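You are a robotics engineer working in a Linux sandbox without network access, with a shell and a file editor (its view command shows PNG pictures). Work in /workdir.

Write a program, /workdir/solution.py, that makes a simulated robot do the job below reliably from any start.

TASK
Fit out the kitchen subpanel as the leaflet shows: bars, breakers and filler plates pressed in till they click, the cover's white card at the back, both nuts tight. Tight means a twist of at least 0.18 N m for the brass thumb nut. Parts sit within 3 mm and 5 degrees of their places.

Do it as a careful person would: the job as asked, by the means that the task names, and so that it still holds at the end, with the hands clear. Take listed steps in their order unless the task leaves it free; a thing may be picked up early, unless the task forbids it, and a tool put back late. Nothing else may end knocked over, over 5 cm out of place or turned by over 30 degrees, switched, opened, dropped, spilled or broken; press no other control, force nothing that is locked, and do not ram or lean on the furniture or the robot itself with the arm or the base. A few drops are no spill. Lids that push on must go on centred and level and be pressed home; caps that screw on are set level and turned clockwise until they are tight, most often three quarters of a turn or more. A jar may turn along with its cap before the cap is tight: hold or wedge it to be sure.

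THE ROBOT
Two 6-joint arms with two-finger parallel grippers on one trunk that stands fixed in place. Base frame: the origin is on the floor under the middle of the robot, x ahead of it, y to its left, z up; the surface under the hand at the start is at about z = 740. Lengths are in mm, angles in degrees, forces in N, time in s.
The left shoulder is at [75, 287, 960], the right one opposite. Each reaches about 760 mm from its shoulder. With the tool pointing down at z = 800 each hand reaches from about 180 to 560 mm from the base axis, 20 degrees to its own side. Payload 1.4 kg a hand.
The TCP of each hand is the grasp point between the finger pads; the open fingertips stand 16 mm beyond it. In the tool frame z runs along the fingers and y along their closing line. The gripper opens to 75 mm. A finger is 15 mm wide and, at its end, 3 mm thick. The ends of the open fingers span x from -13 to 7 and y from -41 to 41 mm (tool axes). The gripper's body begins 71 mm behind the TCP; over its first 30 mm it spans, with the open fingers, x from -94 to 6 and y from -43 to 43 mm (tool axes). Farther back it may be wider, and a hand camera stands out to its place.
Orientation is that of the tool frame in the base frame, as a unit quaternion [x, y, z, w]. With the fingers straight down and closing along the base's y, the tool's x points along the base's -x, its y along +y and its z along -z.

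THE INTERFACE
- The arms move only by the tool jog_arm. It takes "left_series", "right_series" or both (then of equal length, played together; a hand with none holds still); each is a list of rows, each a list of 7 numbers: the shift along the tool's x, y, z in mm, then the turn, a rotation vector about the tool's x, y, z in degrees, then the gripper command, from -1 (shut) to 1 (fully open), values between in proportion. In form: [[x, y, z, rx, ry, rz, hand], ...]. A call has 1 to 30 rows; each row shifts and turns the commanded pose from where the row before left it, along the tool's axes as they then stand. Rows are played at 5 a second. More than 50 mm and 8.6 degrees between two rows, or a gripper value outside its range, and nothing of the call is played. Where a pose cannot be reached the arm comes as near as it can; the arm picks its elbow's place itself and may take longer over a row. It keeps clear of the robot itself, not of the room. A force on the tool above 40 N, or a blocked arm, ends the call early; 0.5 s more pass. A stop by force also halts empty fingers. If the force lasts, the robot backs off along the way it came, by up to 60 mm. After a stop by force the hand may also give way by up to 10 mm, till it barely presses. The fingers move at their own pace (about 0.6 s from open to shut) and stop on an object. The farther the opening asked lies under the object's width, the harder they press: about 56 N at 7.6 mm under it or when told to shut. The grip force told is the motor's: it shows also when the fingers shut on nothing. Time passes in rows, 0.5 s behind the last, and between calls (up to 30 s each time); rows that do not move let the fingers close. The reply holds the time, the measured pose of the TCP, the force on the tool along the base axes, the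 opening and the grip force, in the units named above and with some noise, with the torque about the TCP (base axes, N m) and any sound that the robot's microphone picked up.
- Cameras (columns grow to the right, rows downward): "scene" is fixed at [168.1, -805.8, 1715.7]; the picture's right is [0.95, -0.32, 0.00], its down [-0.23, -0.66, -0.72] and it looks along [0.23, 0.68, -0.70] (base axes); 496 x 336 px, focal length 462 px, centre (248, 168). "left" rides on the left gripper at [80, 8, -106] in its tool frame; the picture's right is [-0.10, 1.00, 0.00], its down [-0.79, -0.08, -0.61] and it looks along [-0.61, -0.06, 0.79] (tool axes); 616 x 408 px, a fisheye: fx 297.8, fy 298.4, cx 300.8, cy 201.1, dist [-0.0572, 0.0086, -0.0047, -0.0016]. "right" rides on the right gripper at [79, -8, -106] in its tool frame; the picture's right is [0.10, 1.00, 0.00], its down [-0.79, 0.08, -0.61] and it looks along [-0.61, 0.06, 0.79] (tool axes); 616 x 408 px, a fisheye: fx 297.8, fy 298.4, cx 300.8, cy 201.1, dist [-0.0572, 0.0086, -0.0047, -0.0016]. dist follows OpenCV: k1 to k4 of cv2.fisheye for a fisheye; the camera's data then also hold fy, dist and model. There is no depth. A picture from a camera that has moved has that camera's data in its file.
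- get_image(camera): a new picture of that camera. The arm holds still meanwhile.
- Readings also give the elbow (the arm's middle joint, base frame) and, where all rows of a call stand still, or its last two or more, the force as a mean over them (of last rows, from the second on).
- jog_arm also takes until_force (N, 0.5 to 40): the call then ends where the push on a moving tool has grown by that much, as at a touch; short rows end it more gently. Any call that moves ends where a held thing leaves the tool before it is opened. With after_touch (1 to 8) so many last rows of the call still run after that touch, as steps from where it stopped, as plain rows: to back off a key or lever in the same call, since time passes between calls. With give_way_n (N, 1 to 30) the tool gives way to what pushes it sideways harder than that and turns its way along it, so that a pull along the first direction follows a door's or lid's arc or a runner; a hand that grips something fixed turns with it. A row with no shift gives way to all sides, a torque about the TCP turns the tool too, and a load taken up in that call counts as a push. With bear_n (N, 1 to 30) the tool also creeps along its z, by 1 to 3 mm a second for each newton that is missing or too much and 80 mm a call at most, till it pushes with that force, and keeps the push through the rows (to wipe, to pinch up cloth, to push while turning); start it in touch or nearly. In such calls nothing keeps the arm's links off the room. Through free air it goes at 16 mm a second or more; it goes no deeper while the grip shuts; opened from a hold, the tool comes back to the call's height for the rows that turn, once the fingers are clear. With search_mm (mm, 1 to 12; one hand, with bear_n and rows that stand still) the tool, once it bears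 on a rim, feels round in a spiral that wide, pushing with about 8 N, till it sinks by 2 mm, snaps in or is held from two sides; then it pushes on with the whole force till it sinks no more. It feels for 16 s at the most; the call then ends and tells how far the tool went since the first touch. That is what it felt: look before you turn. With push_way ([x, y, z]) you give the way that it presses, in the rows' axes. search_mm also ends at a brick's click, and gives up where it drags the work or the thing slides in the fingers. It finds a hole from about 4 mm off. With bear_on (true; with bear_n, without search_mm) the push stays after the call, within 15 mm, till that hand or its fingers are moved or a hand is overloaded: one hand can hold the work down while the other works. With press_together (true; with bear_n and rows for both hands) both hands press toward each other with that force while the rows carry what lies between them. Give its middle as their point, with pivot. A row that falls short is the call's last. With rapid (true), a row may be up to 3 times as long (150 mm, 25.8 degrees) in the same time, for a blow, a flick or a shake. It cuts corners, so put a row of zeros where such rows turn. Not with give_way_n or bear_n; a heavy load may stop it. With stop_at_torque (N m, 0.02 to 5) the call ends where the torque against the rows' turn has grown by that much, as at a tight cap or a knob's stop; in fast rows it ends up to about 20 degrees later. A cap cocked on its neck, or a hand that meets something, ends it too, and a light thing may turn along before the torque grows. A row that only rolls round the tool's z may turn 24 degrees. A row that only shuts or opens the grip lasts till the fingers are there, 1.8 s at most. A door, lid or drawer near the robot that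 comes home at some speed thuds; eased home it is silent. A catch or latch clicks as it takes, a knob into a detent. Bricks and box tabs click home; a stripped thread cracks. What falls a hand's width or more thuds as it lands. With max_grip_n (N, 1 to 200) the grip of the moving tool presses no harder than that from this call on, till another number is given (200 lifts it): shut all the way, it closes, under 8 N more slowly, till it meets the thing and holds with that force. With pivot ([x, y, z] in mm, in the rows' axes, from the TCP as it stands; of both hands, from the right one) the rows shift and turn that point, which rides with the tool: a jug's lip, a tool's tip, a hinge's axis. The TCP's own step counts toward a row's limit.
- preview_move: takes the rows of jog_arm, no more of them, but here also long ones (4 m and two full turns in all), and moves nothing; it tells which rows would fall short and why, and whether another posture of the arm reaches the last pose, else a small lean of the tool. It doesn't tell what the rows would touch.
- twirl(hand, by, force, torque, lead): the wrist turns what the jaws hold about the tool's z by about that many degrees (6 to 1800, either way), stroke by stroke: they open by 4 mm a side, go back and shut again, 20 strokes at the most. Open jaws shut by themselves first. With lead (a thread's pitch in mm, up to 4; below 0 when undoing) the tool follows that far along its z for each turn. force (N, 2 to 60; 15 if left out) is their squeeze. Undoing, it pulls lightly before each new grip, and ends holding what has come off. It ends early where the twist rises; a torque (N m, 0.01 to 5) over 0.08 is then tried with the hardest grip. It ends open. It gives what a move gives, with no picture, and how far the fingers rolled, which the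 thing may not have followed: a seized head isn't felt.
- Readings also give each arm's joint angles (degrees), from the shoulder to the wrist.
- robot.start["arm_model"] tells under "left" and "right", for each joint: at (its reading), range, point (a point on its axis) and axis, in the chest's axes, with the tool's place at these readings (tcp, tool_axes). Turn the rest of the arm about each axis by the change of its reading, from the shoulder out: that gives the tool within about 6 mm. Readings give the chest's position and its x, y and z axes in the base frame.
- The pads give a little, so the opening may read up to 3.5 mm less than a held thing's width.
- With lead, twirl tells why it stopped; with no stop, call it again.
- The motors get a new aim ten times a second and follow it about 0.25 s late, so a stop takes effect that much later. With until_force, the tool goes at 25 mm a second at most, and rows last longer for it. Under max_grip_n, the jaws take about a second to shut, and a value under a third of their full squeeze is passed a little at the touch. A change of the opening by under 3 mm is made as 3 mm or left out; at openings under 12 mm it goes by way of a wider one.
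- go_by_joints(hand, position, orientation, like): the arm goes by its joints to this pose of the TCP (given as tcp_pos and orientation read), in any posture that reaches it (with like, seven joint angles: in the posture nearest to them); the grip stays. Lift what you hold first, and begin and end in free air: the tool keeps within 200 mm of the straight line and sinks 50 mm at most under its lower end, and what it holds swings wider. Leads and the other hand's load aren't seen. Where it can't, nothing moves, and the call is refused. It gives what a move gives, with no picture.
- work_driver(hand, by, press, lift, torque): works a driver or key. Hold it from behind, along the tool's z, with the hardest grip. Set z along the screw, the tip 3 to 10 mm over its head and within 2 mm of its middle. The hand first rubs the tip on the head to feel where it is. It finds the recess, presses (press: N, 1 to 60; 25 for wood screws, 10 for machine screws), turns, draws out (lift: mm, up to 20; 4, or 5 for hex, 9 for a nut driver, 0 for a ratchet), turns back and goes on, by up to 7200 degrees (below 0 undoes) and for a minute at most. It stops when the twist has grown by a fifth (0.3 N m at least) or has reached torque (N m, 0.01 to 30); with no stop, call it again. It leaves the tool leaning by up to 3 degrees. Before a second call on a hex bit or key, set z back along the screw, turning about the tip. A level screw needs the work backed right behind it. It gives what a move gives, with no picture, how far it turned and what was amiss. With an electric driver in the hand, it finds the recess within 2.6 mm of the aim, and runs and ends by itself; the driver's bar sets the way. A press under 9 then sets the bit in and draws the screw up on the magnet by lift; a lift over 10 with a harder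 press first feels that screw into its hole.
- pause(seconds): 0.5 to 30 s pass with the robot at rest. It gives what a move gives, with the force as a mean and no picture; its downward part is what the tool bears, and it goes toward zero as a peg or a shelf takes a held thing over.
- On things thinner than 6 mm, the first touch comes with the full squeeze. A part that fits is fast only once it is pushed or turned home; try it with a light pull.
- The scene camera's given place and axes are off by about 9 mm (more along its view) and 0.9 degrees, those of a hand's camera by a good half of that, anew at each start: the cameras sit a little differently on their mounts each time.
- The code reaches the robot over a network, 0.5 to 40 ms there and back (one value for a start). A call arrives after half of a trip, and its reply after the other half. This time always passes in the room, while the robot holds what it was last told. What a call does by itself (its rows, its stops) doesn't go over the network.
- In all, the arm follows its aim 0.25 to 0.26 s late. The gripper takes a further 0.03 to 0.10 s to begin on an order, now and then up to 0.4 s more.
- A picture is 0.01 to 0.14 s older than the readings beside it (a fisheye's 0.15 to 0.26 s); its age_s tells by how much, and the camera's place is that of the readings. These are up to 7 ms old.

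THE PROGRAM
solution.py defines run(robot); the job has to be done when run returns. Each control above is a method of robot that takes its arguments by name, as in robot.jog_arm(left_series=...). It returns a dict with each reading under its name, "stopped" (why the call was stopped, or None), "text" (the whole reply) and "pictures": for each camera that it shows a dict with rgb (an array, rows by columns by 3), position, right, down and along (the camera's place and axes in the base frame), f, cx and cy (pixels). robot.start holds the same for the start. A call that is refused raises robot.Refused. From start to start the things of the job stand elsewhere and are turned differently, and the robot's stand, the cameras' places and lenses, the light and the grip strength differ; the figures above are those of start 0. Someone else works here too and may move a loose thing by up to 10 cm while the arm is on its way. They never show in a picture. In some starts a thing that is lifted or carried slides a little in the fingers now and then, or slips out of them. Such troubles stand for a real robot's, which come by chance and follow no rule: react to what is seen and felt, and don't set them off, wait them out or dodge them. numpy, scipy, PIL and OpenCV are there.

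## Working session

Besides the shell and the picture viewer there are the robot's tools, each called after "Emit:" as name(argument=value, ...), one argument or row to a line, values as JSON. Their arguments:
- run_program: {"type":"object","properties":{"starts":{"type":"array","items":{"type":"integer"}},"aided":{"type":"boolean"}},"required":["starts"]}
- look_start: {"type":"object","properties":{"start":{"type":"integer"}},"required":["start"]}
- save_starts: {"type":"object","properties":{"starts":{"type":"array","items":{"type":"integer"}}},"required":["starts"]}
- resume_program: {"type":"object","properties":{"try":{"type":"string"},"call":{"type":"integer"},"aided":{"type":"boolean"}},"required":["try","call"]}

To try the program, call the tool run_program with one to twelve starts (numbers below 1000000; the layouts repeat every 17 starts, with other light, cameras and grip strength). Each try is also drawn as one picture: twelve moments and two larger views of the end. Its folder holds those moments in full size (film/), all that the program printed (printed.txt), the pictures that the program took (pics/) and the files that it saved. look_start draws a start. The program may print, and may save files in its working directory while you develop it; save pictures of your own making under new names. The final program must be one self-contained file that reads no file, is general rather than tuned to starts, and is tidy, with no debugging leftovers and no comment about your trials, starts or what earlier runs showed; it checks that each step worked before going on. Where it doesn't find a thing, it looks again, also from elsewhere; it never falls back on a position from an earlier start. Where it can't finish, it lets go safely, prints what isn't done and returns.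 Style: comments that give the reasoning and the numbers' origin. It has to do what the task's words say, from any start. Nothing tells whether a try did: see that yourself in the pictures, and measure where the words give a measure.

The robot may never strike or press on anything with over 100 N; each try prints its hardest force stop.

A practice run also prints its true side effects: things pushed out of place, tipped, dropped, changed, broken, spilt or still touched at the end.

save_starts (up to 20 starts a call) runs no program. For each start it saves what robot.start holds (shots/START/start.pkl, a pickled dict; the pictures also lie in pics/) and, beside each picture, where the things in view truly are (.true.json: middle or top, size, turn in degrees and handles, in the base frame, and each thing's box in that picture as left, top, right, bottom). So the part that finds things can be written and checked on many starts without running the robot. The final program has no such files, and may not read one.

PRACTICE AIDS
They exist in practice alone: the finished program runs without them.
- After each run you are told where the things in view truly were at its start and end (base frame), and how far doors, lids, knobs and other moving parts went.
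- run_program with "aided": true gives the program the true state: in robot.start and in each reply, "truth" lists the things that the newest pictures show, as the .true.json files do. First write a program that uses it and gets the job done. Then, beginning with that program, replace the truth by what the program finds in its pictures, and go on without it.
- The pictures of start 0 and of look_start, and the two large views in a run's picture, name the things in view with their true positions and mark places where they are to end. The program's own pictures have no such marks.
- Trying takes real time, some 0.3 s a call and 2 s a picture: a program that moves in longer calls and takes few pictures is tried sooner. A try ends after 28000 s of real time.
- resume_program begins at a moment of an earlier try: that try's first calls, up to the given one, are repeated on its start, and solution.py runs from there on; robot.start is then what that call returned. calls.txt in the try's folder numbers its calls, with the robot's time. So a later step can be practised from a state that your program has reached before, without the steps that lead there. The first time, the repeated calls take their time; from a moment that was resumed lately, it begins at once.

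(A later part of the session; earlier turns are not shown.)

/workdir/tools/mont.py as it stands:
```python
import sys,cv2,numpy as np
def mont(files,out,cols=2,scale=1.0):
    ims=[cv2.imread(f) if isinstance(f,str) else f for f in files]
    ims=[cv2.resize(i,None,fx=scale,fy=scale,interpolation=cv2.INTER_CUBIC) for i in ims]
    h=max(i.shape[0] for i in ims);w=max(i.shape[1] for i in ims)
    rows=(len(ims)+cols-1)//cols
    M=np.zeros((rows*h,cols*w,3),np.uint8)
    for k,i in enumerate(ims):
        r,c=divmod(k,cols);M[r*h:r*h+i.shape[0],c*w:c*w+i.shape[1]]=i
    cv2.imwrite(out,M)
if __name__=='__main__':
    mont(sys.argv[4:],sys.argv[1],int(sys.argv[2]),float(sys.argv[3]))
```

View /workdir/v/b.png

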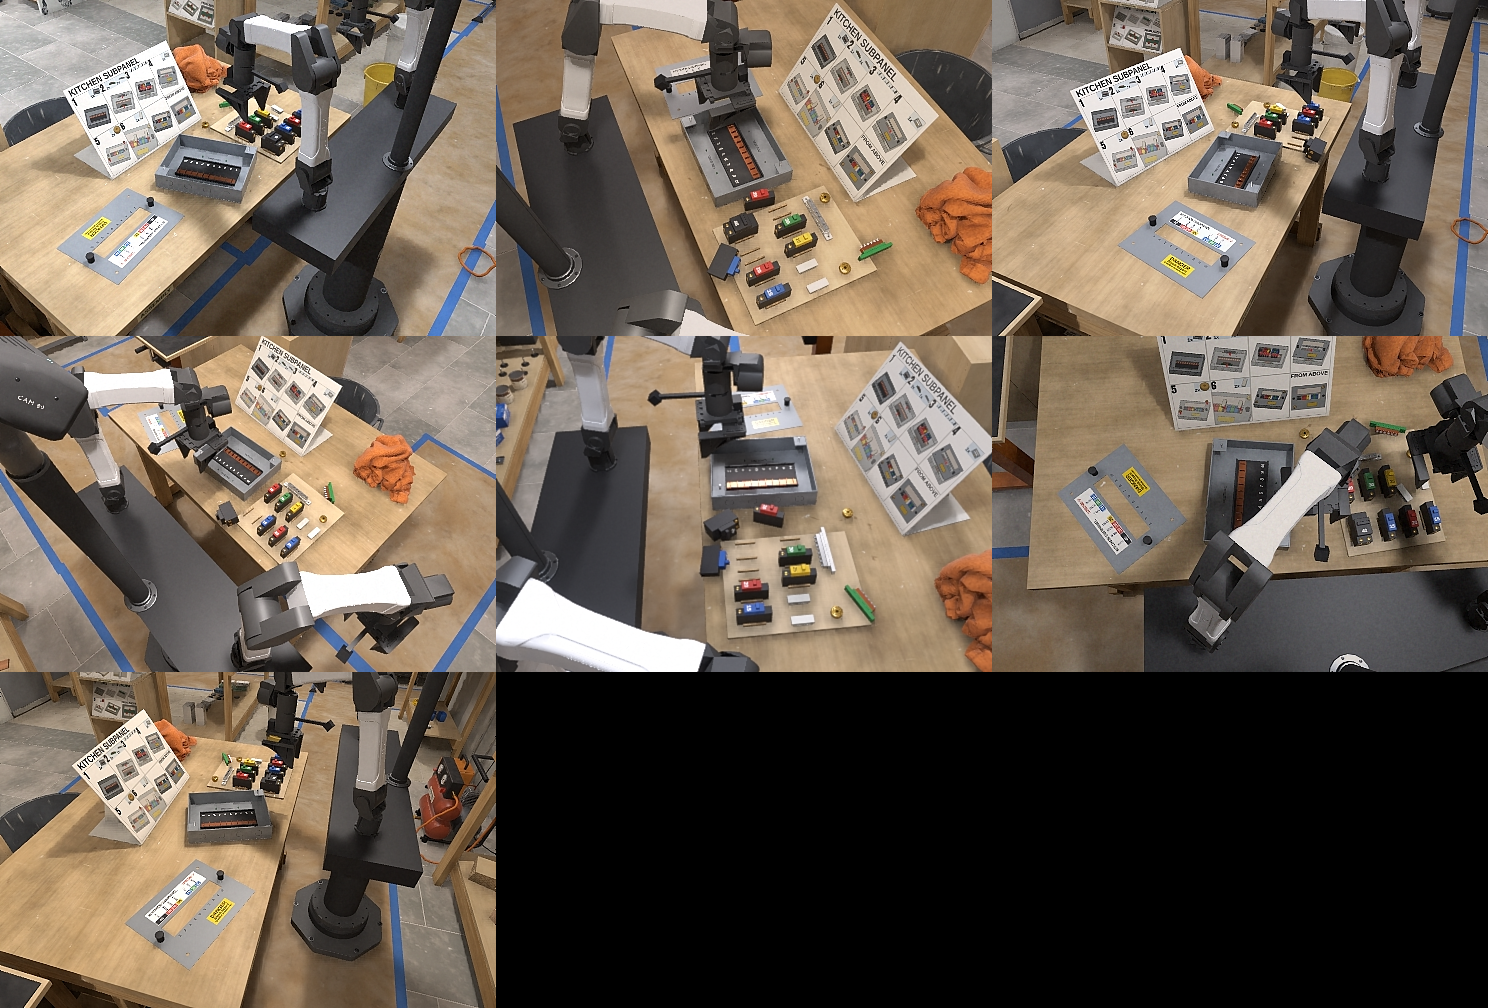

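Emit:
look_start(
  start=6,
)

```text
t: 0.0
left_tcp_pos: [315.7, 105.7, 963.8]
left_orientation: [0.001, 1.0, -0.001, -0.002]
left_ft_force: [0.3, 0.3, -0.1]
left_torque: [-0.02, -0.03, 0.02]
left_grip_width: 75.0
left_grip_force: 0.0
left_joint angles: [32.9, 18.9, 0.0, 86.2, 75.0, 89.8, 32.8]
left_elbow: [149.1, 243.0, 1209.9]
right_tcp_pos: [343.7, -190.8, 963.2]
right_orientation: [0.001, 1.0, -0.001, -0.007]
right_ft_force: [-0.8, 0.2, 0.0]
right_torque: [0.02, 0.0, -0.01]
right_grip_width: 75.0
right_grip_force: 0.0
right_joint angles: [18.4, 16.9, 0.0, 89.1, 74.8, 89.9, 18.4]
right_elbow: [152.0, -270.0, 1213.0]
chest position: [-0.0, 0.2, 960.0]
chest axes: [[1.0, -0.0002, 0.0], [0.0002, 1.0, 0.0], [0.0, 0.0, 1.0]]
pictures: runs/002_start6/pics/000_scene.png, runs/002_start6/pics/000_right.png, runs/002_start6/pics/000_left.png
```

```bash
cd /workdir; python3 tools/mont.py v/a.png 1 3 runs/002_start6/pics/000_scene.png; python3 tools/mont.py v/b.png 1 2.5 shots/7/pics/000_left.png; ls -R runs
```

```text
runs:
002_start6

runs/002_start6:
pics

runs/002_start6/pics:
000_left.json
000_left.png
000_right.json
000_right.png
000_scene.json
000_scene.png
```

View /workdir/v/a.png

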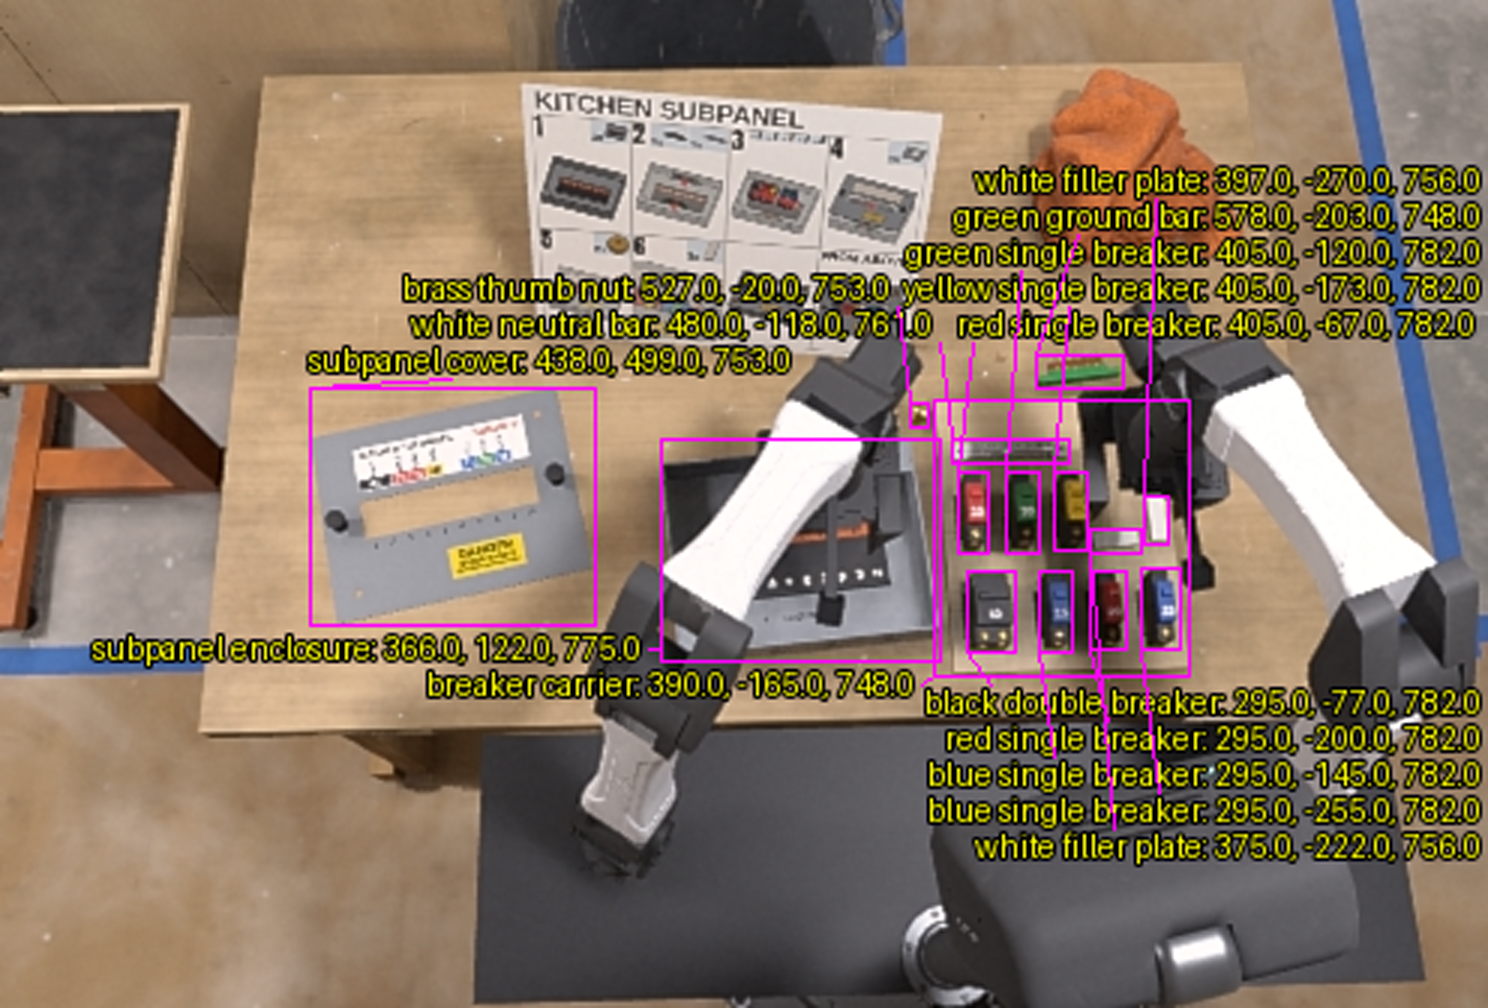

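View /workdir/v/b.png

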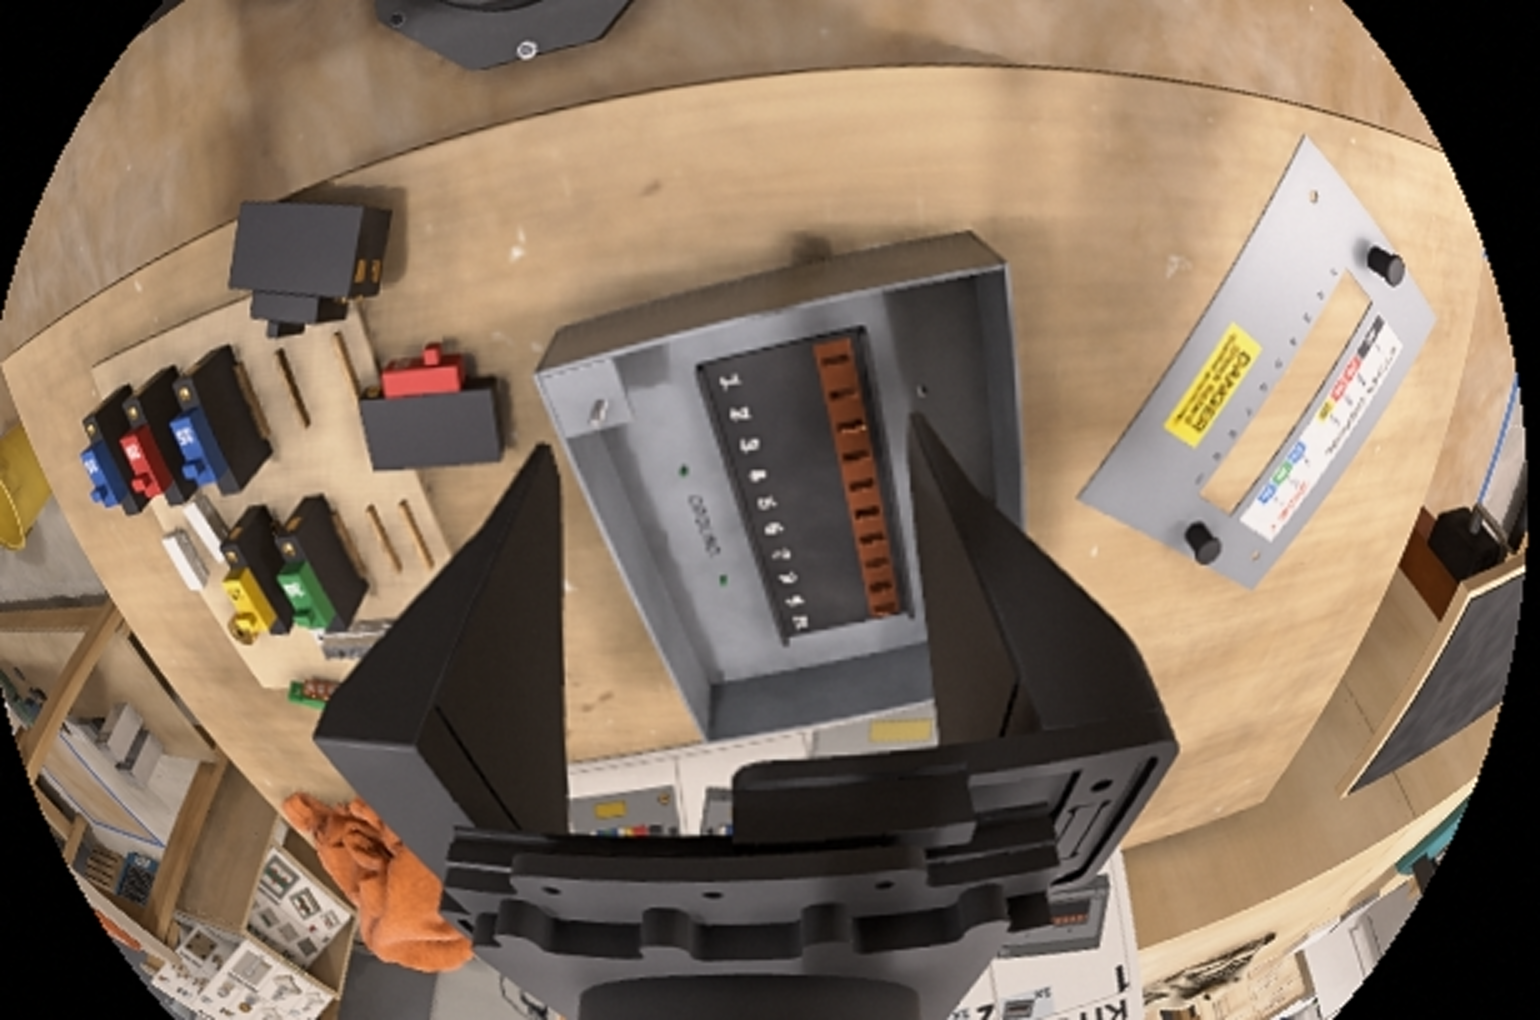

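```bash
cd /workdir; cat > tools/kin0.py <<'E'
import numpy as np, pickle
from scipy.spatial.transform import Rotation as Rot
for s in (0,7,12):
    st=pickle.load(open(f'/workdir/shots/{s}/start.pkl','rb'))
    for side in ('left','right'):
        m=st['arm_model'][side]
        # bring to zero config
        at=np.array(m['at']);P=np.array(m['point']);A=np.array(m['axis'])
        R=np.eye(3);t=np.zeros(3)
        q=np.array([0,0,0,90,90,90,0.])
        print(s,side)
        for i in range(7):
            if i==2: continue
            a=A[i]/np.linalg.norm(A[i])
            print('  ',i,np.round(R@P[i]+t,1),np.round(R@a,4))
            Ri=Rot.from_rotvec(a*np.radians(q[i]-at[i])).as_matrix()
            t=R@(P[i]-Ri@P[i])+t;R=R@Ri
        print('   tcp',np.round(R@m['tcp']+t,1),np.round(R@np.array(m['tool_axes']).T,3).tolist())
    for c in ('left','right'):
        p=st['pictures'][c]
        Rt=Rot.from_quat(st[c+'_orientation']).as_matrix()
        print(c,np.round(Rt.T@(p['position']-st[c+'_tcp_pos']),1),np.round(Rt.T@np.array([p['right'],p['down'],p['along']]).T,3).T.tolist(),p['f'],p['fy'],p['cx'],p['cy'],p['dist'],p['rgb'].shape)
E
python3 tools/kin0.py
```

```text
0 left
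   0 [ 60.  300.  -40.9] [ 0.  0. -1.]
   1 [ 80. 300.   0.] [-1.e-04  1.e+00  0.e+00]
   3 [ 80.  299.9 264. ] [-1.e-04  1.e+00 -0.e+00]
   4 [325. 300. 324.] [-1.e-04  1.e+00 -0.e+00]
   5 [364.5 300.  250. ] [ 1.e+00  1.e-04 -1.e-04]
   6 [324.9 300.  214.7] [ 0.e+00 -1.e-04  1.e+00]
   tcp [281.  300.   83.7] [[-1.0, -0.0, -0.0], [-0.0, 1.0, 0.0], [0.0, 0.0, -1.0]]
0 right
   0 [  60.  -300.   -40.9] [0. 0. 1.]
   1 [  80. -300.    0.] [1.e-04 1.e+00 0.e+00]
   3 [  80. -300.  264.] [1.e-04 1.e+00 0.e+00]
   4 [ 324.9 -299.9  324. ] [ 1.e-04  1.e+00 -0.e+00]
   5 [ 364.4 -300.   250. ] [-1.e+00  1.e-04 -0.e+00]
   6 [ 325.  -300.   214.7] [ 0.  0. -1.]
   tcp [ 281.  -300.    83.7] [[-1.0, 0.0, 0.0], [0.0, 1.0, 0.0], [-0.0, -0.0, -1.0]]
left [  79.3    8.3 -105.9] [[-0.099, 0.995, -0.0], [-0.786, -0.079, -0.613], [-0.61, -0.061, 0.79]] 297.8 298.4 300.8 201.1 [-0.0572  0.0086 -0.0047 -0.0016] (408, 616, 3)
right [  80.    -7.7 -105.7] [[0.096, 0.995, 0.002], [-0.787, 0.077, -0.613], [-0.61, 0.057, 0.79]] 297.8 298.4 300.8 201.1 [-0.0572  0.0086 -0.0047 -0.0016] (408, 616, 3)
7 left
   0 [ 60.  300.  -40.9] [ 0.  0. -1.]
   1 [ 80. 300.   0.] [-0.  1.  0.]
   3 [ 80.1 300.  264. ] [-0.  1.  0.]
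   4 [325. 300. 324.] [-0.  1.  0.]
   5 [364.6 300.1 250. ] [ 1.  0. -0.]
   6 [325.  299.9 214.7] [0. 0. 1.]
   tcp [281.  300.   83.7] [[-1.0, -0.0, -0.0], [-0.0, 1.0, -0.0], [0.0, -0.0, -1.0]]
7 right
   0 [  60.  -300.   -40.9] [0. 0. 1.]
   1 [  80. -300.    0.] [-0.  1.  0.]
   3 [  79.9 -300.   264. ] [-0.  1. -0.]
   4 [ 325. -300.  324.] [-0.  1.  0.]
   5 [ 364.5 -300.   250. ] [-1. -0. -0.]
   6 [ 325.  -300.1  214.7] [ 1.e-04 -0.e+00 -1.e+00]
   tcp [ 281.  -300.1   83.7] [[-1.0, 0.0, 0.0], [0.0, 1.0, -0.0], [-0.0, -0.0, -1.0]]
left [  78.9    7.9 -106. ] [[-0.098, 0.995, 0.0], [-0.788, -0.078, -0.611], [-0.608, -0.06, 0.792]] 297.8 298.4 300.8 201.1 [-0.0572  0.0086 -0.0047 -0.0016] (408, 616, 3)
right [  79.6   -7.7 -105.9] [[0.099, 0.995, -0.001], [-0.788, 0.078, -0.611], [-0.608, 0.061, 0.791]] 297.8 298.4 300.8 201.1 [-0.0572  0.0086 -0.0047 -0.0016] (408, 616, 3)
12 left
   0 [ 60.  300.  -40.9] [ 0.  0. -1.]
   1 [ 80. 300.   0.] [1.e-04 1.e+00 0.e+00]
   3 [ 80.1 300.  264. ] [ 1.e-04  1.e+00 -0.e+00]
   4 [325.1 299.9 323.9] [1.e-04 1.e+00 0.e+00]
   5 [364.5 300.  250. ] [ 1.e+00 -1.e-04 -1.e-04]
   6 [325.  300.  214.6] [ 1.e-04 -1.e-04  1.e+00]
   tcp [281.  300.   83.7] [[-1.0, 0.0, -0.0], [0.0, 1.0, 0.0], [0.0, 0.0, -1.0]]
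12 right
   0 [  60.  -300.   -40.9] [0. 0. 1.]
   1 [  80. -300.   -0.] [1.e-04 1.e+00 0.e+00]
   3 [  80. -300.  264.] [1.e-04 1.e+00 0.e+00]
   4 [ 325.  -300.   324.1] [1.e-04 1.e+00 0.e+00]
   5 [ 364.4 -300.   250. ] [-1.e+00  1.e-04  0.e+00]
   6 [ 324.9 -300.   214.8] [ 0.e+00 -1.e-04 -1.e+00]
   tcp [ 281.  -300.1   83.7] [[-1.0, 0.0, 0.0], [0.0, 1.0, -0.0], [-0.0, -0.0, -1.0]]
left [  79.1    7.4 -105.7] [[-0.099, 0.995, 0.001], [-0.788, -0.078, -0.611], [-0.608, -0.061, 0.792]] 297.8 298.4 300.8 201.1 [-0.0572  0.0086 -0.0047 -0.0016] (408, 616, 3)
right [  79.    -7.1 -105.4] [[0.098, 0.995, -0.0], [-0.788, 0.077, -0.61], [-0.607, 0.06, 0.792]] 297.8 298.4 300.8 201.1 [-0.0572  0.0086 -0.0047 -0.0016] (408, 616, 3)
```

```bash
cd /workdir; cat > tools/base.py <<'E'
import numpy as np, cv2, pickle, json
from scipy.spatial.transform import Rotation as Rot
def rx(a):
    c,s=np.cos(np.radians(a)),np.sin(np.radians(a));return np.array([[1,0,0],[0,c,-s],[0,s,c]])
def ry(a):
    c,s=np.cos(np.radians(a)),np.sin(np.radians(a));return np.array([[c,0,s],[0,1,0],[-s,0,c]])
def rz(a):
    c,s=np.cos(np.radians(a)),np.sin(np.radians(a));return np.array([[c,-s,0],[s,c,0],[0,0,1]])
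def pose(R=None,p=(0,0,0)):
    T=np.eye(4)
    if R is not None:T[:3,:3]=R
    T[:3,3]=p;return T
def inv(T): return pose(T[:3,:3].T,-T[:3,:3].T@T[:3,3])
DOWN=np.diag([-1.,1,-1])
def down(p,yaw=0,pitch=0): return pose(rz(yaw)@ry(-pitch)@DOWN,p)
SIDE={'left':1,'right':-1}
def ik(side,T):
    s=SIDE[side];R=T[:3,:3]
    W=T[:3,3]+R@[-44,0,-166.3]-[60,300*s,960]
    a1=np.degrees(np.arctan2(W[1],W[0]))
    M=rz(-a1)@R@DOWN
    pit,a6,a7=Rot.from_matrix(M).as_euler('YXZ',degrees=True)
    P=np.array([np.hypot(W[0],W[1])-20,0,W[2]])+ry(pit)@[0,0,74]
    L1,L2=264,np.hypot(245,60);d=np.hypot(P[0],P[2])
    c=(L1*L1+L2*L2-d*d)/(2*L1*L2)
    if abs(c)>1: return None
    el=np.degrees(np.arccos(c))
    q2=np.degrees(np.arctan2(P[0],P[2]))-np.degrees(np.arccos((L1*L1+d*d-L2*L2)/(2*L1*d)))
    q4=90+(90+np.degrees(np.arctan2(60,245))-el)
    q5=90+pit-q2-(q4-90)
    return np.array([-s*a1,q2,0,q4,q5,90+s*a6,s*a7])
LO=np.array([-148,-88,-1e9,2,-88,2,-118]);HI=np.array([173,118,1e9,175,88,178,118])
def margin(side,T):
    q=ik(side,T)
    if q is None: return -99
    return float(min((q-LO).min(),(HI-q).min()))
def tool(r,side): return pose(Rot.from_quat(r[side+'_orientation']).as_matrix(),r[side+'_tcp_pos'])
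def campose(p): return pose(Rot.from_matrix(np.array([p['right'],p['down'],p['along']]).T).as_matrix(),p['position'])
def project(p,Pc):
    Pc=np.asarray(Pc,float)
    if p.get('model')=='fisheye':
        r=np.hypot(Pc[...,0],Pc[...,1])+1e-9;th=np.arctan2(r,Pc[...,2]);k=p['dist'];t2=th*th
        d=th*(1+t2*(k[0]+t2*(k[1]+t2*(k[2]+t2*k[3]))))/r
        return np.stack([p['cx']+p['f']*d*Pc[...,0],p['cy']+p['fy']*d*Pc[...,1]],-1)
    return np.stack([p['cx']+p['f']*Pc[...,0]/Pc[...,2],p['cy']+p['f']*Pc[...,1]/Pc[...,2]],-1)
def rays(p,uv):
    uv=np.asarray(uv,float)
    x=(uv[...,0]-p['cx'])/p['f'];y=(uv[...,1]-p['cy'])/p.get('fy',p['f'])
    if p.get('model')=='fisheye':
        d=np.hypot(x,y)+1e-12;th=d.copy();k=p['dist']
        for _ in range(12):
            t2=th*th;th=np.minimum(d/(1+t2*(k[0]+t2*(k[1]+t2*(k[2]+t2*k[3])))),1.45)
        return np.stack([x/d*np.sin(th),y/d*np.sin(th),np.cos(th)],-1)
    v=np.stack([x,y,np.ones_like(x)],-1);return v/np.linalg.norm(v,axis=-1,keepdims=True)
def app(T,P): return np.asarray(P,float)@T[:3,:3].T+T[:3,3]
def onplane(p,uv,z,C=None):
    C=campose(p) if C is None else C
    d=rays(p,uv)@C[:3,:3].T
    return C[:3,3]+d*((z-C[2,3])/d[...,2])[...,None]
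def start(s): return pickle.load(open(f'/workdir/shots/{s}/start.pkl','rb'))
def truth(s):
    T={}
    for c in ['scene','left','right']:
        for t in json.load(open(f'/workdir/shots/{s}/pics/000_{c}.true.json'))['things']:
            T[(t['name'],tuple(t['centre']))]=t
    return list(T.values())
E
cat > tools/t1.py <<'E'
import sys;sys.path.insert(0,'/workdir/tools')
from base import *
np.set_printoptions(suppress=True,precision=1)
for s in (0,7):
    st=start(s)
    for side in SIDE: print(ik(side,tool(st,side)),st[side+'_joint angles'])
ims=[]
for s in range(17):
    p=start(s)['pictures']['scene']
    X,Y=np.meshgrid(np.arange(1100,100,-3.),np.arange(900,-600,-3.),indexing='ij')
    uv=project(p,app(inv(campose(p)),np.stack([X,Y,X*0+740],-1))).astype(np.float32)
    im=cv2.remap(p['rgb'][...,::-1],uv[...,0],uv[...,1],cv2.INTER_LINEAR).copy()
    for x in range(200,1100,100): cv2.line(im,(0,(1100-x)//3),(8,(1100-x)//3),(0,0,255),1)
    cv2.line(im,(300,0),(300,333),(0,0,255),1)
    cv2.putText(im,str(s),(10,20),0,.6,(255,255,255),2)
    ims.append(im)
from mont import mont
mont(ims[:9],'/workdir/v/a.png',3);mont(ims[9:],'/workdir/v/b.png',3)
E
python3 tools/t1.py
```

```text
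[41.3 11.   0.  89.  79.  90.3 41.4] [41.3, 11.0, 0.0, 89.0, 79.1, 90.3, 41.4]
[15.5 12.7  0.  94.2 73.1 89.7 15.6] [15.5, 12.7, 0.0, 94.2, 73.1, 89.8, 15.7]
[ 7.8 15.7  0.  90.4 73.7 90.1  8. ] [7.8, 15.7, 0.0, 90.3, 73.8, 90.1, 7.9]
[-26.    5.2   0.  103.4  71.2  90.6 -25.8] [-26.0, 5.2, 0.0, 103.3, 71.2, 90.6, -25.9]
```

View /workdir/v/a.png

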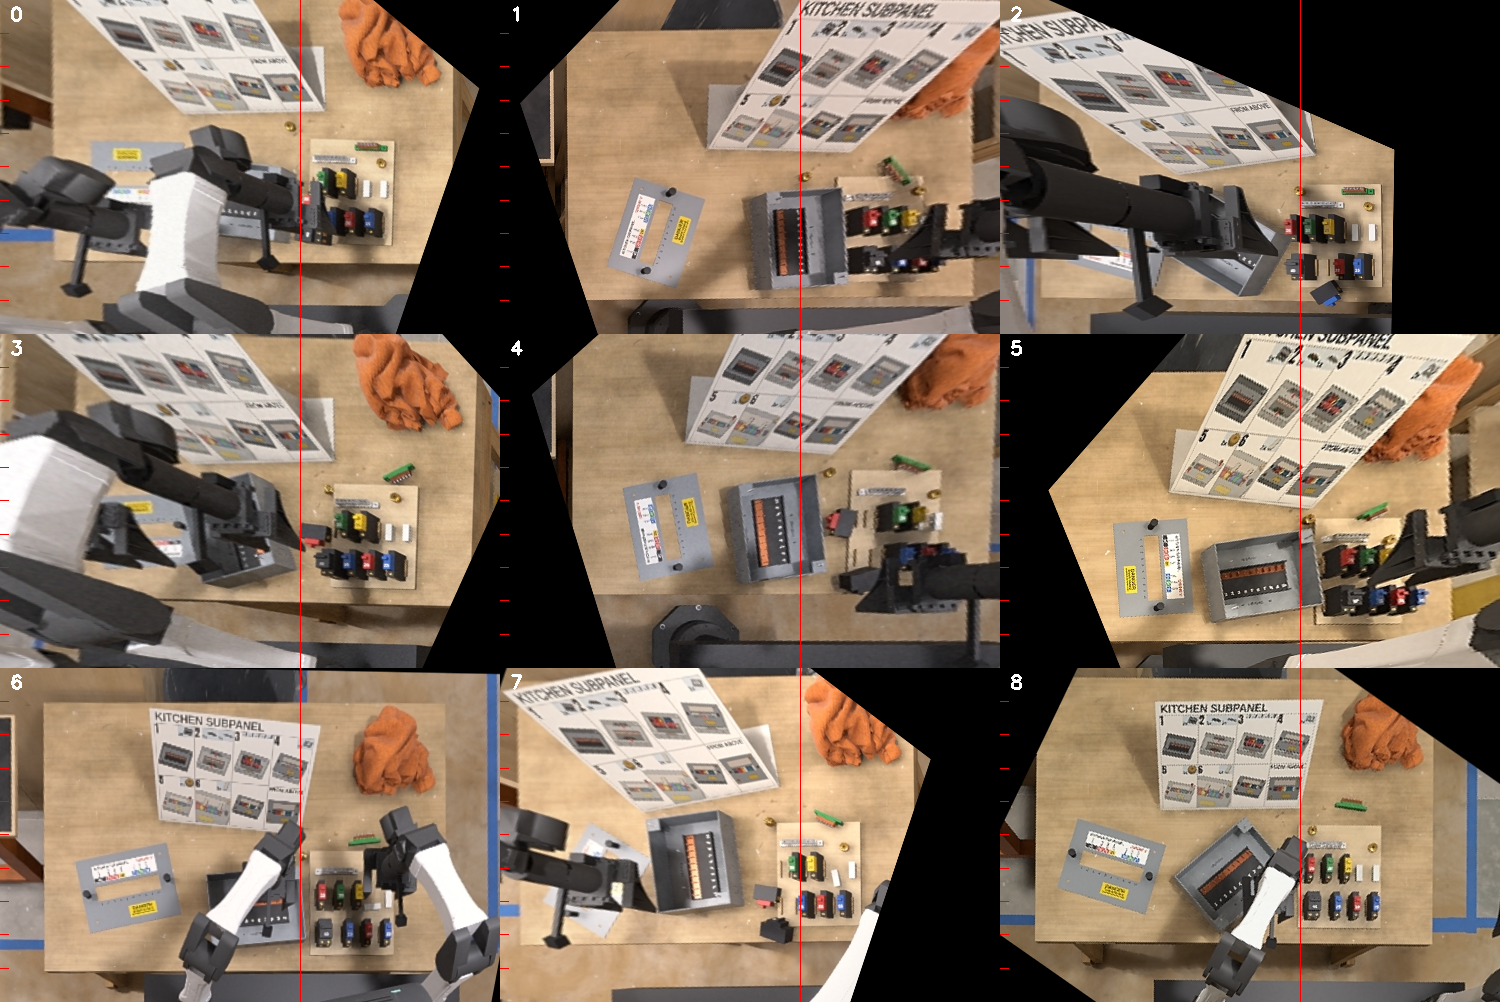

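View /workdir/v/b.png

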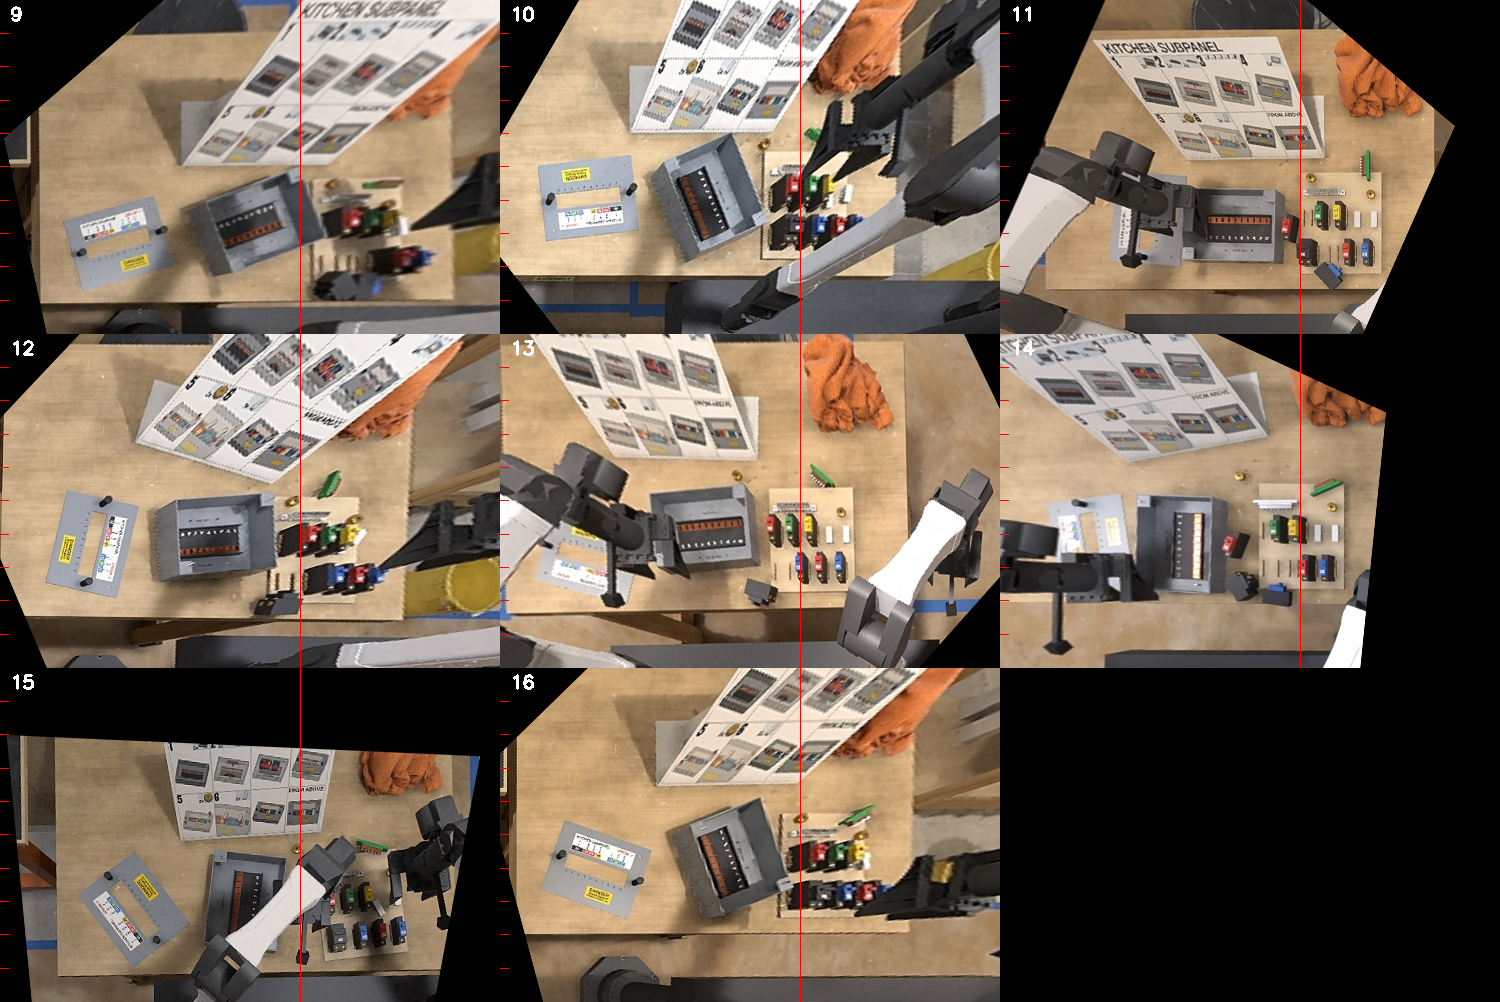

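```bash
cd /workdir; cat > tools/dev0.py <<'E'
class Arm:
    def __init__(s,robot,side):
        s.robot=robot;s.side=side;s.r=robot.start;s.cmd=tool(s.r,side);s.g=1.0
    @property
    def T(s): return tool(s.r,s.side)
    def rows(s,A,B,step=40,turn=8):
        D=inv(A)@B;rv=Rot.from_matrix(D[:3,:3]).as_rotvec()
        n=int(max(1,np.ceil(np.linalg.norm(D[:3,3])/step),np.ceil(np.degrees(np.linalg.norm(rv))/turn)))
        out=[];prev=np.eye(4)
        for i in range(1,n+1):
            cur=pose(Rot.from_rotvec(rv*i/n).as_matrix(),D[:3,3]*i/n);d=inv(prev)@cur;prev=cur
            out.append([*map(float,d[:3,3]),*map(float,Rot.from_matrix(d[:3,:3]).as_rotvec(degrees=True)),s.g])
        return out
    def go(s,B,step=40,**k):
        rows=s.rows(s.cmd,B,step)
        for i in range(0,len(rows),30):
            s.r=s.robot.jog_arm(**{s.side+'_series':rows[i:i+30]},**k)
        s.cmd=B
        D=inv(B)@s.T
        print(s.side,'go',np.round(B[:3,3]),'err',np.round(s.T[:3,3]-B[:3,3],1),np.round(Rot.from_matrix(D[:3,:3]).as_rotvec(degrees=True),2),'F',s.r[s.side+'_ft_force'],s.r['stopped'],'t',s.r['t'],'margin',round(margin(s.side,B)),list(s.r['pictures']))
    def pic(s):
        r=s.robot.get_image(camera=s.side);return r
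E
cat tools/base.py tools/dev0.py > solution.py; cat >> solution.py <<'E'
def run(robot):
    import os,sys,time
    print(os.getcwd(),os.listdir('.'),os.path.exists('/workdir/tools/base.py'),sys.version,[a for a in dir(robot) if a[0]!='_'])
    L=Arm(robot,'left');R=Arm(robot,'right')
    for h,ys in ((230,(365,260,150,45)),(90,(45,150,260,365))):
        for y in ys:
            P=np.array([680+h*.5,y,740+h*.87])
            pit=50
            d=ry(-pit-18)@[0,0,-1]
            cam=P-d*175
            T=down([0,0,0],0,pit);T[:3,3]=cam-T[:3,:3]@[80,8,-106]
            T[2,3]=max(T[2,3],880)
            L.go(T);r=L.pic()
    print(L.r['text']);print(r['text']);print(r.keys())
    L.go(down([400,300,950]))
    L.go(down([500,560,900]));L.pic()
    L.go(down([500,560,830]));L.pic()
    L.go(down([480,209,930],41));L.pic()
    L.go(down([480,209,860],41));L.pic()
    L.go(down([480,209,860],-49));L.pic()
    L.go(down([400,400,950]))
    for p in ([395,-60,860],[395,-170,860],[505,-70,860],[560,-180,830],[600,-60,830]):
        R.go(down(p));R.pic()
    robot.get_image(camera='scene')
E
```

```text
(no output)
```

Emit:
run_program(
  starts=[8],
  aided=true,
)

```text
start 8: the program ran to its end; ended at 29 s after 39 calls; force stops 0; side effects: wj brk yellow is still touched; picture: runs/003_start8/film.png
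truly, at the start (base frame, mm): subpanel enclosure middle [481.0, 209.0, 775.0], turned -49.0 degrees; subpanel cover middle [517.0, 570.0, 753.0], turned -106.0 degrees; black double breaker middle [395.0, -27.0, 782.0], turned -90.0 degrees; red single breaker middle [505.0, -17.0, 782.0], turned -90.0 degrees; red single breaker middle [395.0, -150.0, 782.0], turned -90.0 degrees; yellow single breaker middle [505.0, -123.0, 782.0], turned -90.0 degrees; blue single breaker middle [395.0, -95.0, 782.0], turned -90.0 degrees; green single breaker middle [505.0, -70.0, 782.0], turned -90.0 degrees; blue single breaker middle [395.0, -205.0, 782.0], turned -90.0 degrees; white neutral bar middle [580.0, -68.0, 761.0], turned -90.0 degrees; green ground bar middle [707.0, -149.0, 748.0], turned 82.0 degrees; white filler plate middle [497.0, -170.0, 756.0], turned -90.0 degrees; white filler plate middle [497.0, -220.0, 756.0], turned -90.0 degrees; brass thumb nut middle [573.0, -210.0, 757.0], turned -90.0 degrees; brass thumb nut middle [623.0, -30.0, 757.0], turned -90.0 degrees; breaker carrier middle [490.0, -115.0, 748.0], turned -90.0 degrees
truly, at the end (base frame, mm): subpanel enclosure middle [481.0, 209.0, 775.0], turned -49.0 degrees; subpanel cover middle [517.0, 570.0, 753.0], turned -106.0 degrees; black double breaker middle [395.0, -27.0, 782.0], turned -90.0 degrees; red single breaker middle [505.0, -17.0, 782.0], turned -90.0 degrees; red single breaker middle [395.0, -150.0, 782.0], turned -90.0 degrees; yellow single breaker middle [510.0, -123.0, 782.0], turned -92.0 degrees; blue single breaker middle [395.0, -95.0, 782.0], turned -90.0 degrees; green single breaker middle [505.0, -70.0, 782.0], turned -90.0 degrees; blue single breaker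 middle [395.0, -205.0, 782.0], turned -90.0 degrees; white neutral bar middle [580.0, -68.0, 761.0], turned -90.0 degrees; green ground bar middle [707.0, -149.0, 748.0], turned 82.0 degrees; white filler plate middle [497.0, -170.0, 756.0], turned -90.0 degrees; white filler plate middle [497.0, -220.0, 756.0], turned -90.0 degrees; brass thumb nut middle [573.0, -210.0, 757.0], turned -90.0 degrees; brass thumb nut middle [623.0, -30.0, 757.0], turned -90.0 degrees; breaker carrier middle [490.0, -115.0, 748.0], turned -90.0 degrees
F [-2.4, -1.4, 0.7] None t 7.6 margin 44 []
left go [695. 252. 880.] err [-154.5  166.4    5.4] [-0.1  13.02  0.05] F [-2.8, -1.4, -0.5] None t 8.7 margin 58 []
left go [695. 357. 880.] err [-154.8  167.2    6.8] [-2.600e-01  1.306e+01 -1.000e-02] F [-5.8, -4.4, -0.4] None t 9.9 margin 58 []
t: 9.9
left_tcp_pos: [540.6, 524.2, 886.8]
left_orientation: [-0.001, 0.949, 0.002, 0.317]
left_ft_force: [-5.8, -4.4, -0.4]
left_torque: [0.05, -0.01, 0.06]
left_grip_width: 75.1
left_grip_force: 0.1
left_joint angles: [-28.3, 38.9, 0.0, 78.1, 29.4, 73.6, -23.2]
left_elbow: [223.9, 388.0, 1166.1]
right_tcp_pos: [262.0, -459.9, 1021.8]
right_orientation: [0.0, 1.0, -0.006, 0.001]
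right_ft_force: [0.1, 0.5, -0.8]
right_torque: [-0.02, -0.04, 0.01]
right_grip_width: 75.1
right_grip_force: 0.1
right_joint angles: [-32.7, 4.8, 0.0, 90.1, 84.6, 90.5, -32.8]
right_elbow: [94.9, -322.8, 1222.9]
left joints allow a turn about the tool's z of: [90.0, -140.0]
chest position: [-0.2, 0.0, 959.9]
chest axes: [[1.0, 0.0, 0.0], [0.0, 1.0, 0.0], [0.0, 0.0, 1.0]]
taken
dict_keys(['stopped', 'text', 'taken', 'truth', 'pictures'])
left go [400. 300. 950.] err [-97.6 177.   48.9] [0.11 6.54 0.11] F [1.3, -0.3, 0.1] None t 12.0 margin 14 []
left go [500. 560. 900.] err [-181.3  -38.4   86.4] [-0.69  5.96  0.  ] F [-1.0, -0.5, -0.8] None t 12.9 margin -99 []
left go [500. 560. 830.] err [-192.5  -40.7   86.8] [-0.11  6.77  0.11] F [5.5, 2.3, 0.1] None t 13.8 margin -99 []
left go [480. 209. 930.] err [-179.8   -6.9   79.9] [-3.94  4.65  4.34] F [-0.7, 1.3, -1.1] None t 16.3 margin 6 []
left go [480. 209. 860.] err [-186.5   -5.9   78.8] [-4.13  4.82  4.34] F [2.1, -0.2, 0.5] None t 17.3 margin 22 []
left go [480. 209. 860.] err [-185.2   -6.9   79.7] [4.63 4.07 3.82] F [-1.8, 0.4, 0.3] None t 20.2 margin 20 []
left go [400. 400. 950.] err [-151.3  -45.6   62.3] [ 0.57  6.21 15.29] F [0.0, -0.3, -0.5] None t 21.9 margin 12 []
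right go [395. -60. 860.] err [0.3 1.8 4. ] [-0.46 -0.23  0.  ] F [-5.3, -3.5, -1.6] None t 24.8 margin 23 []
right go [ 395. -170.  860.] err [ 0.7  1.  -1.4] [-0.11  0.11  0.11] F [3.5, 1.6, 0.1] None t 25.9 margin 31 []
right go [505. -70. 860.] err [ -8.  -12.7   5.4] [-1.72 -3.33  0.11] F [-5.8, -2.7, -1.3] None t 27.3 margin -99 []
right go [ 560. -180.  830.] err [-20.   25.9   0.4] [-1.83 -4.47  0.11] F [-0.9, -0.3, -0.7] None t 28.4 margin -99 []
right go [600. -60. 830.] err [-66.6 -94.2  -7.5] [-1.26 -2.64  0.  ] F [0.6, -0.1, -3.4] None t 29.1 margin -99 []
```

```bash
cd /workdir; head -c 2500 runs/003_start8/printed.txt; ls runs/003_start8 runs/003_start8/pics; cat runs/003_start8/calls.txt | head -20 | cut -c1-200
```

```text
/workdir/runs/003_start8 ['.link', 'solution.py', 'printed.txt', 'pics'] True 3.13.15 (main, Aug  5 2026, 12:25:43) [GCC 15.3.0] ['Refused', 'start']
left go [765. 357. 999.] err [-125.4  -62.7  -11.2] [ 0.36 13.75 -0.04] F [-2.2, -0.2, -0.2] None t 2.5 margin -99 []
left go [765. 252. 999.] err [-129.3  -25.3  -27.2] [ 0.04 14.98  0.36] F [1.5, -0.6, -2.2] None t 3.7 margin -99 []
left go [765. 142. 999.] err [-131.3   75.3  -31.3] [-0.22 15.56  0.35] F [0.5, 0.0, -1.7] None t 4.4 margin -99 []
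left go [765.  37. 999.] err [-132.   168.3  -32.9] [-0.22 15.45  0.35] F [0.8, -0.3, -2.5] None t 5.1 margin -99 []
left go [695.  37. 880.] err [-157.1  170.5    4.1] [ 0.1  13.64  0.21] F [6.3, -0.8, -0.5] None t 6.5 margin -99 []
left go [695. 142. 880.] err [-156.5  170.2    1.9] [-0.15 13.64 -0.06] F [-2.4, -1.4, 0.7] None t 7.6 margin 44 []
left go [695. 252. 880.] err [-154.5  166.4    5.4] [-0.1  13.02  0.05] F [-2.8, -1.4, -0.5] None t 8.7 margin 58 []
left go [695. 357. 880.] err [-154.8  167.2    6.8] [-2.600e-01  1.306e+01 -1.000e-02] F [-5.8, -4.4, -0.4] None t 9.9 margin 58 []
t: 9.9
left_tcp_pos: [540.6, 524.2, 886.8]
left_orientation: [-0.001, 0.949, 0.002, 0.317]
left_ft_force: [-5.8, -4.4, -0.4]
left_torque: [0.05, -0.01, 0.06]
left_grip_width: 75.1
left_grip_force: 0.1
left_joint angles: [-28.3, 38.9, 0.0, 78.1, 29.4, 73.6, -23.2]
left_elbow: [223.9, 388.0, 1166.1]
right_tcp_pos: [262.0, -459.9, 1021.8]
right_orientation: [0.0, 1.0, -0.006, 0.001]
right_ft_force: [0.1, 0.5, -0.8]
right_torque: [-0.02, -0.04, 0.01]
right_grip_width: 75.1
right_grip_force: 0.1
right_joint angles: [-32.7, 4.8, 0.0, 90.1, 84.6, 90.5, -32.8]
right_elbow: [94.9, -322.8, 1222.9]
left joints allow a turn about the tool's z of: [90.0, -140.0]
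chest position: [-0.2, 0.0, 959.9]
chest axes: [[1.0, 0.0, 0.0], [0.0, 1.0, 0.0], [0.0, 0.0, 1.0]]
taken
dict_keys(['stopped', 'text', 'taken', 'truth', 'pictures'])
left go [400. 300. 950.] err [-97.6 177.   48.9] [0.11 6.54 0.11] F [1.3, -0.3, 0.1] None t 12.0 margin 14 []
left go [500. 560. 900.] err [-181.3  -38.4   86.4] [-0.69  5.96  0.  ] F [-1.0, -0.5, -0.8] None t 12.9 margin -99 []
left go [500. 560. 830.] err [-192.5  -40.7   86.8] [-0.11  6.77  0.11] F [5.5, 2.3, 0.1] None t 13.8 margin -99 []
left go [480. 209. 930.] err [-179.8   -6.9   79.9] [-3.94  4.65  4.34] F [-0.7, 1.3, -1.1] None t 16.3 margin 6 []
left go [480. 209. 860.] err [-186.5   -5.9   78.8] [-4.13  4.82  4.34] F [2.1, -0.2, 0.5] None t 17.3 margin 22 []runs/003_start8:
calls.txt
film
film.png
pics
printed.txt
solution.py

runs/003_start8/pics:
000_left.json
000_left.png
000_right.json
000_right.png
000_scene.json
000_scene.png
002_left.json
002_left.png
004_left.json
004_left.png
006_left.json
006_left.png
009_left.json
009_left.png
011_left.json
011_left.png
013_left.json
013_left.png
015_left.json
015_left.png
017_left.json
017_left.png
021_left.json
021_left.png
023_left.json
023_left.png
025_left.json
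025_left.png
028_left.json
028_left.png
030_left.json
030_left.png
034_right.json
034_right.png
036_right.json
036_right.png
038_right.json
038_right.png
040_right.json
040_right.png
042_right.json
042_right.png
043_scene.json
043_scene.png
1 2.5 s jog_arm
2 2.5 s get_image
3 3.7 s jog_arm
4 3.7 s get_image
5 4.4 s jog_arm
6 4.4 s get_image
7 5.1 s jog_arm
8 5.1 s get_image
9 6.5 s jog_arm
10 6.5 s get_image
11 7.6 s jog_arm
12 7.6 s get_image
13 8.7 s jog_arm
14 8.7 s get_image
15 9.9 s jog_arm
16 9.9 s get_image
17 12.0 s jog_arm
18 12.9 s jog_arm
19 12.9 s get_image
20 13.8 s jog_arm
```

View /workdir/runs/003_start8/film.png

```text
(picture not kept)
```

```bash
cd /workdir; python3 - <<'E'
import re
s=open('tools/dev0.py').read()
s=s.replace("        rows=s.rows(s.cmd,B,step)\n","        if margin(s.side,B)<2: print('UNREACH',B[:3,3]);return False\n        rows=s.rows(s.cmd,B,step)\n")
open('tools/dev0.py','w').write(s)
E
cat tools/base.py tools/dev0.py > solution.py; cat >> solution.py <<'E'
def run(robot):
    L=Arm(robot,'left');R=Arm(robot,'right')
    R.go(down([300,-400,1000]))
    for h,ys in ((235,(310,205,100,0)),(90,(0,100,205,310))):
        for y in ys:
            P=np.array([605+h*.5,y,740+h*.87])
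            best=None
            for pit in (60,70):
              for yaw in (0,-10,-20,-30):
                d=rz(yaw)@ry(-pit-12)@[0,0,-1]
                cam=P-d*170
                T=down([0,0,0],yaw,pit);T[:3,3]=cam-T[:3,:3]@[80,8,-106]
                if h<100:
                    T=down([0,0,0],yaw,pit-25);d=rz(yaw)@ry(-pit+25-12)@[0,0,-1];T[:3,3]=P-d*185-T[:3,:3]@[80,8,-106]
                if best is None and margin('left',T)>8: best=T
            if best is not None: L.go(best);r=L.pic()
    L.go(down([400,300,950],0,20))
    L.go(down([367,568,880],40));L.pic()
    L.go(down([367,568,830],15));L.pic()
    L.go(down([367,568,830],105));L.pic()
    L.go(down([367,468,930],15));
    L.go(down([408,201,930],20));L.pic()
    L.go(down([408,201,860],20));L.pic()
    L.go(down([408,201,860],-70));L.pic()
    L.go(down([408,201,860],-125));L.pic()
    L.go(down([400,400,950],-50))
    R.go(down([300,-160,950]))
    for p,y in (([260,-60,860],30),([295,-170,860],0),([405,-70,860],0),([405,-70,860],90),([440,-200,860],90),([480,-180,830],0),([490,-90,840],30)):
        R.go(down(p,y,10));R.pic()
E
```

```text
(no output)
```

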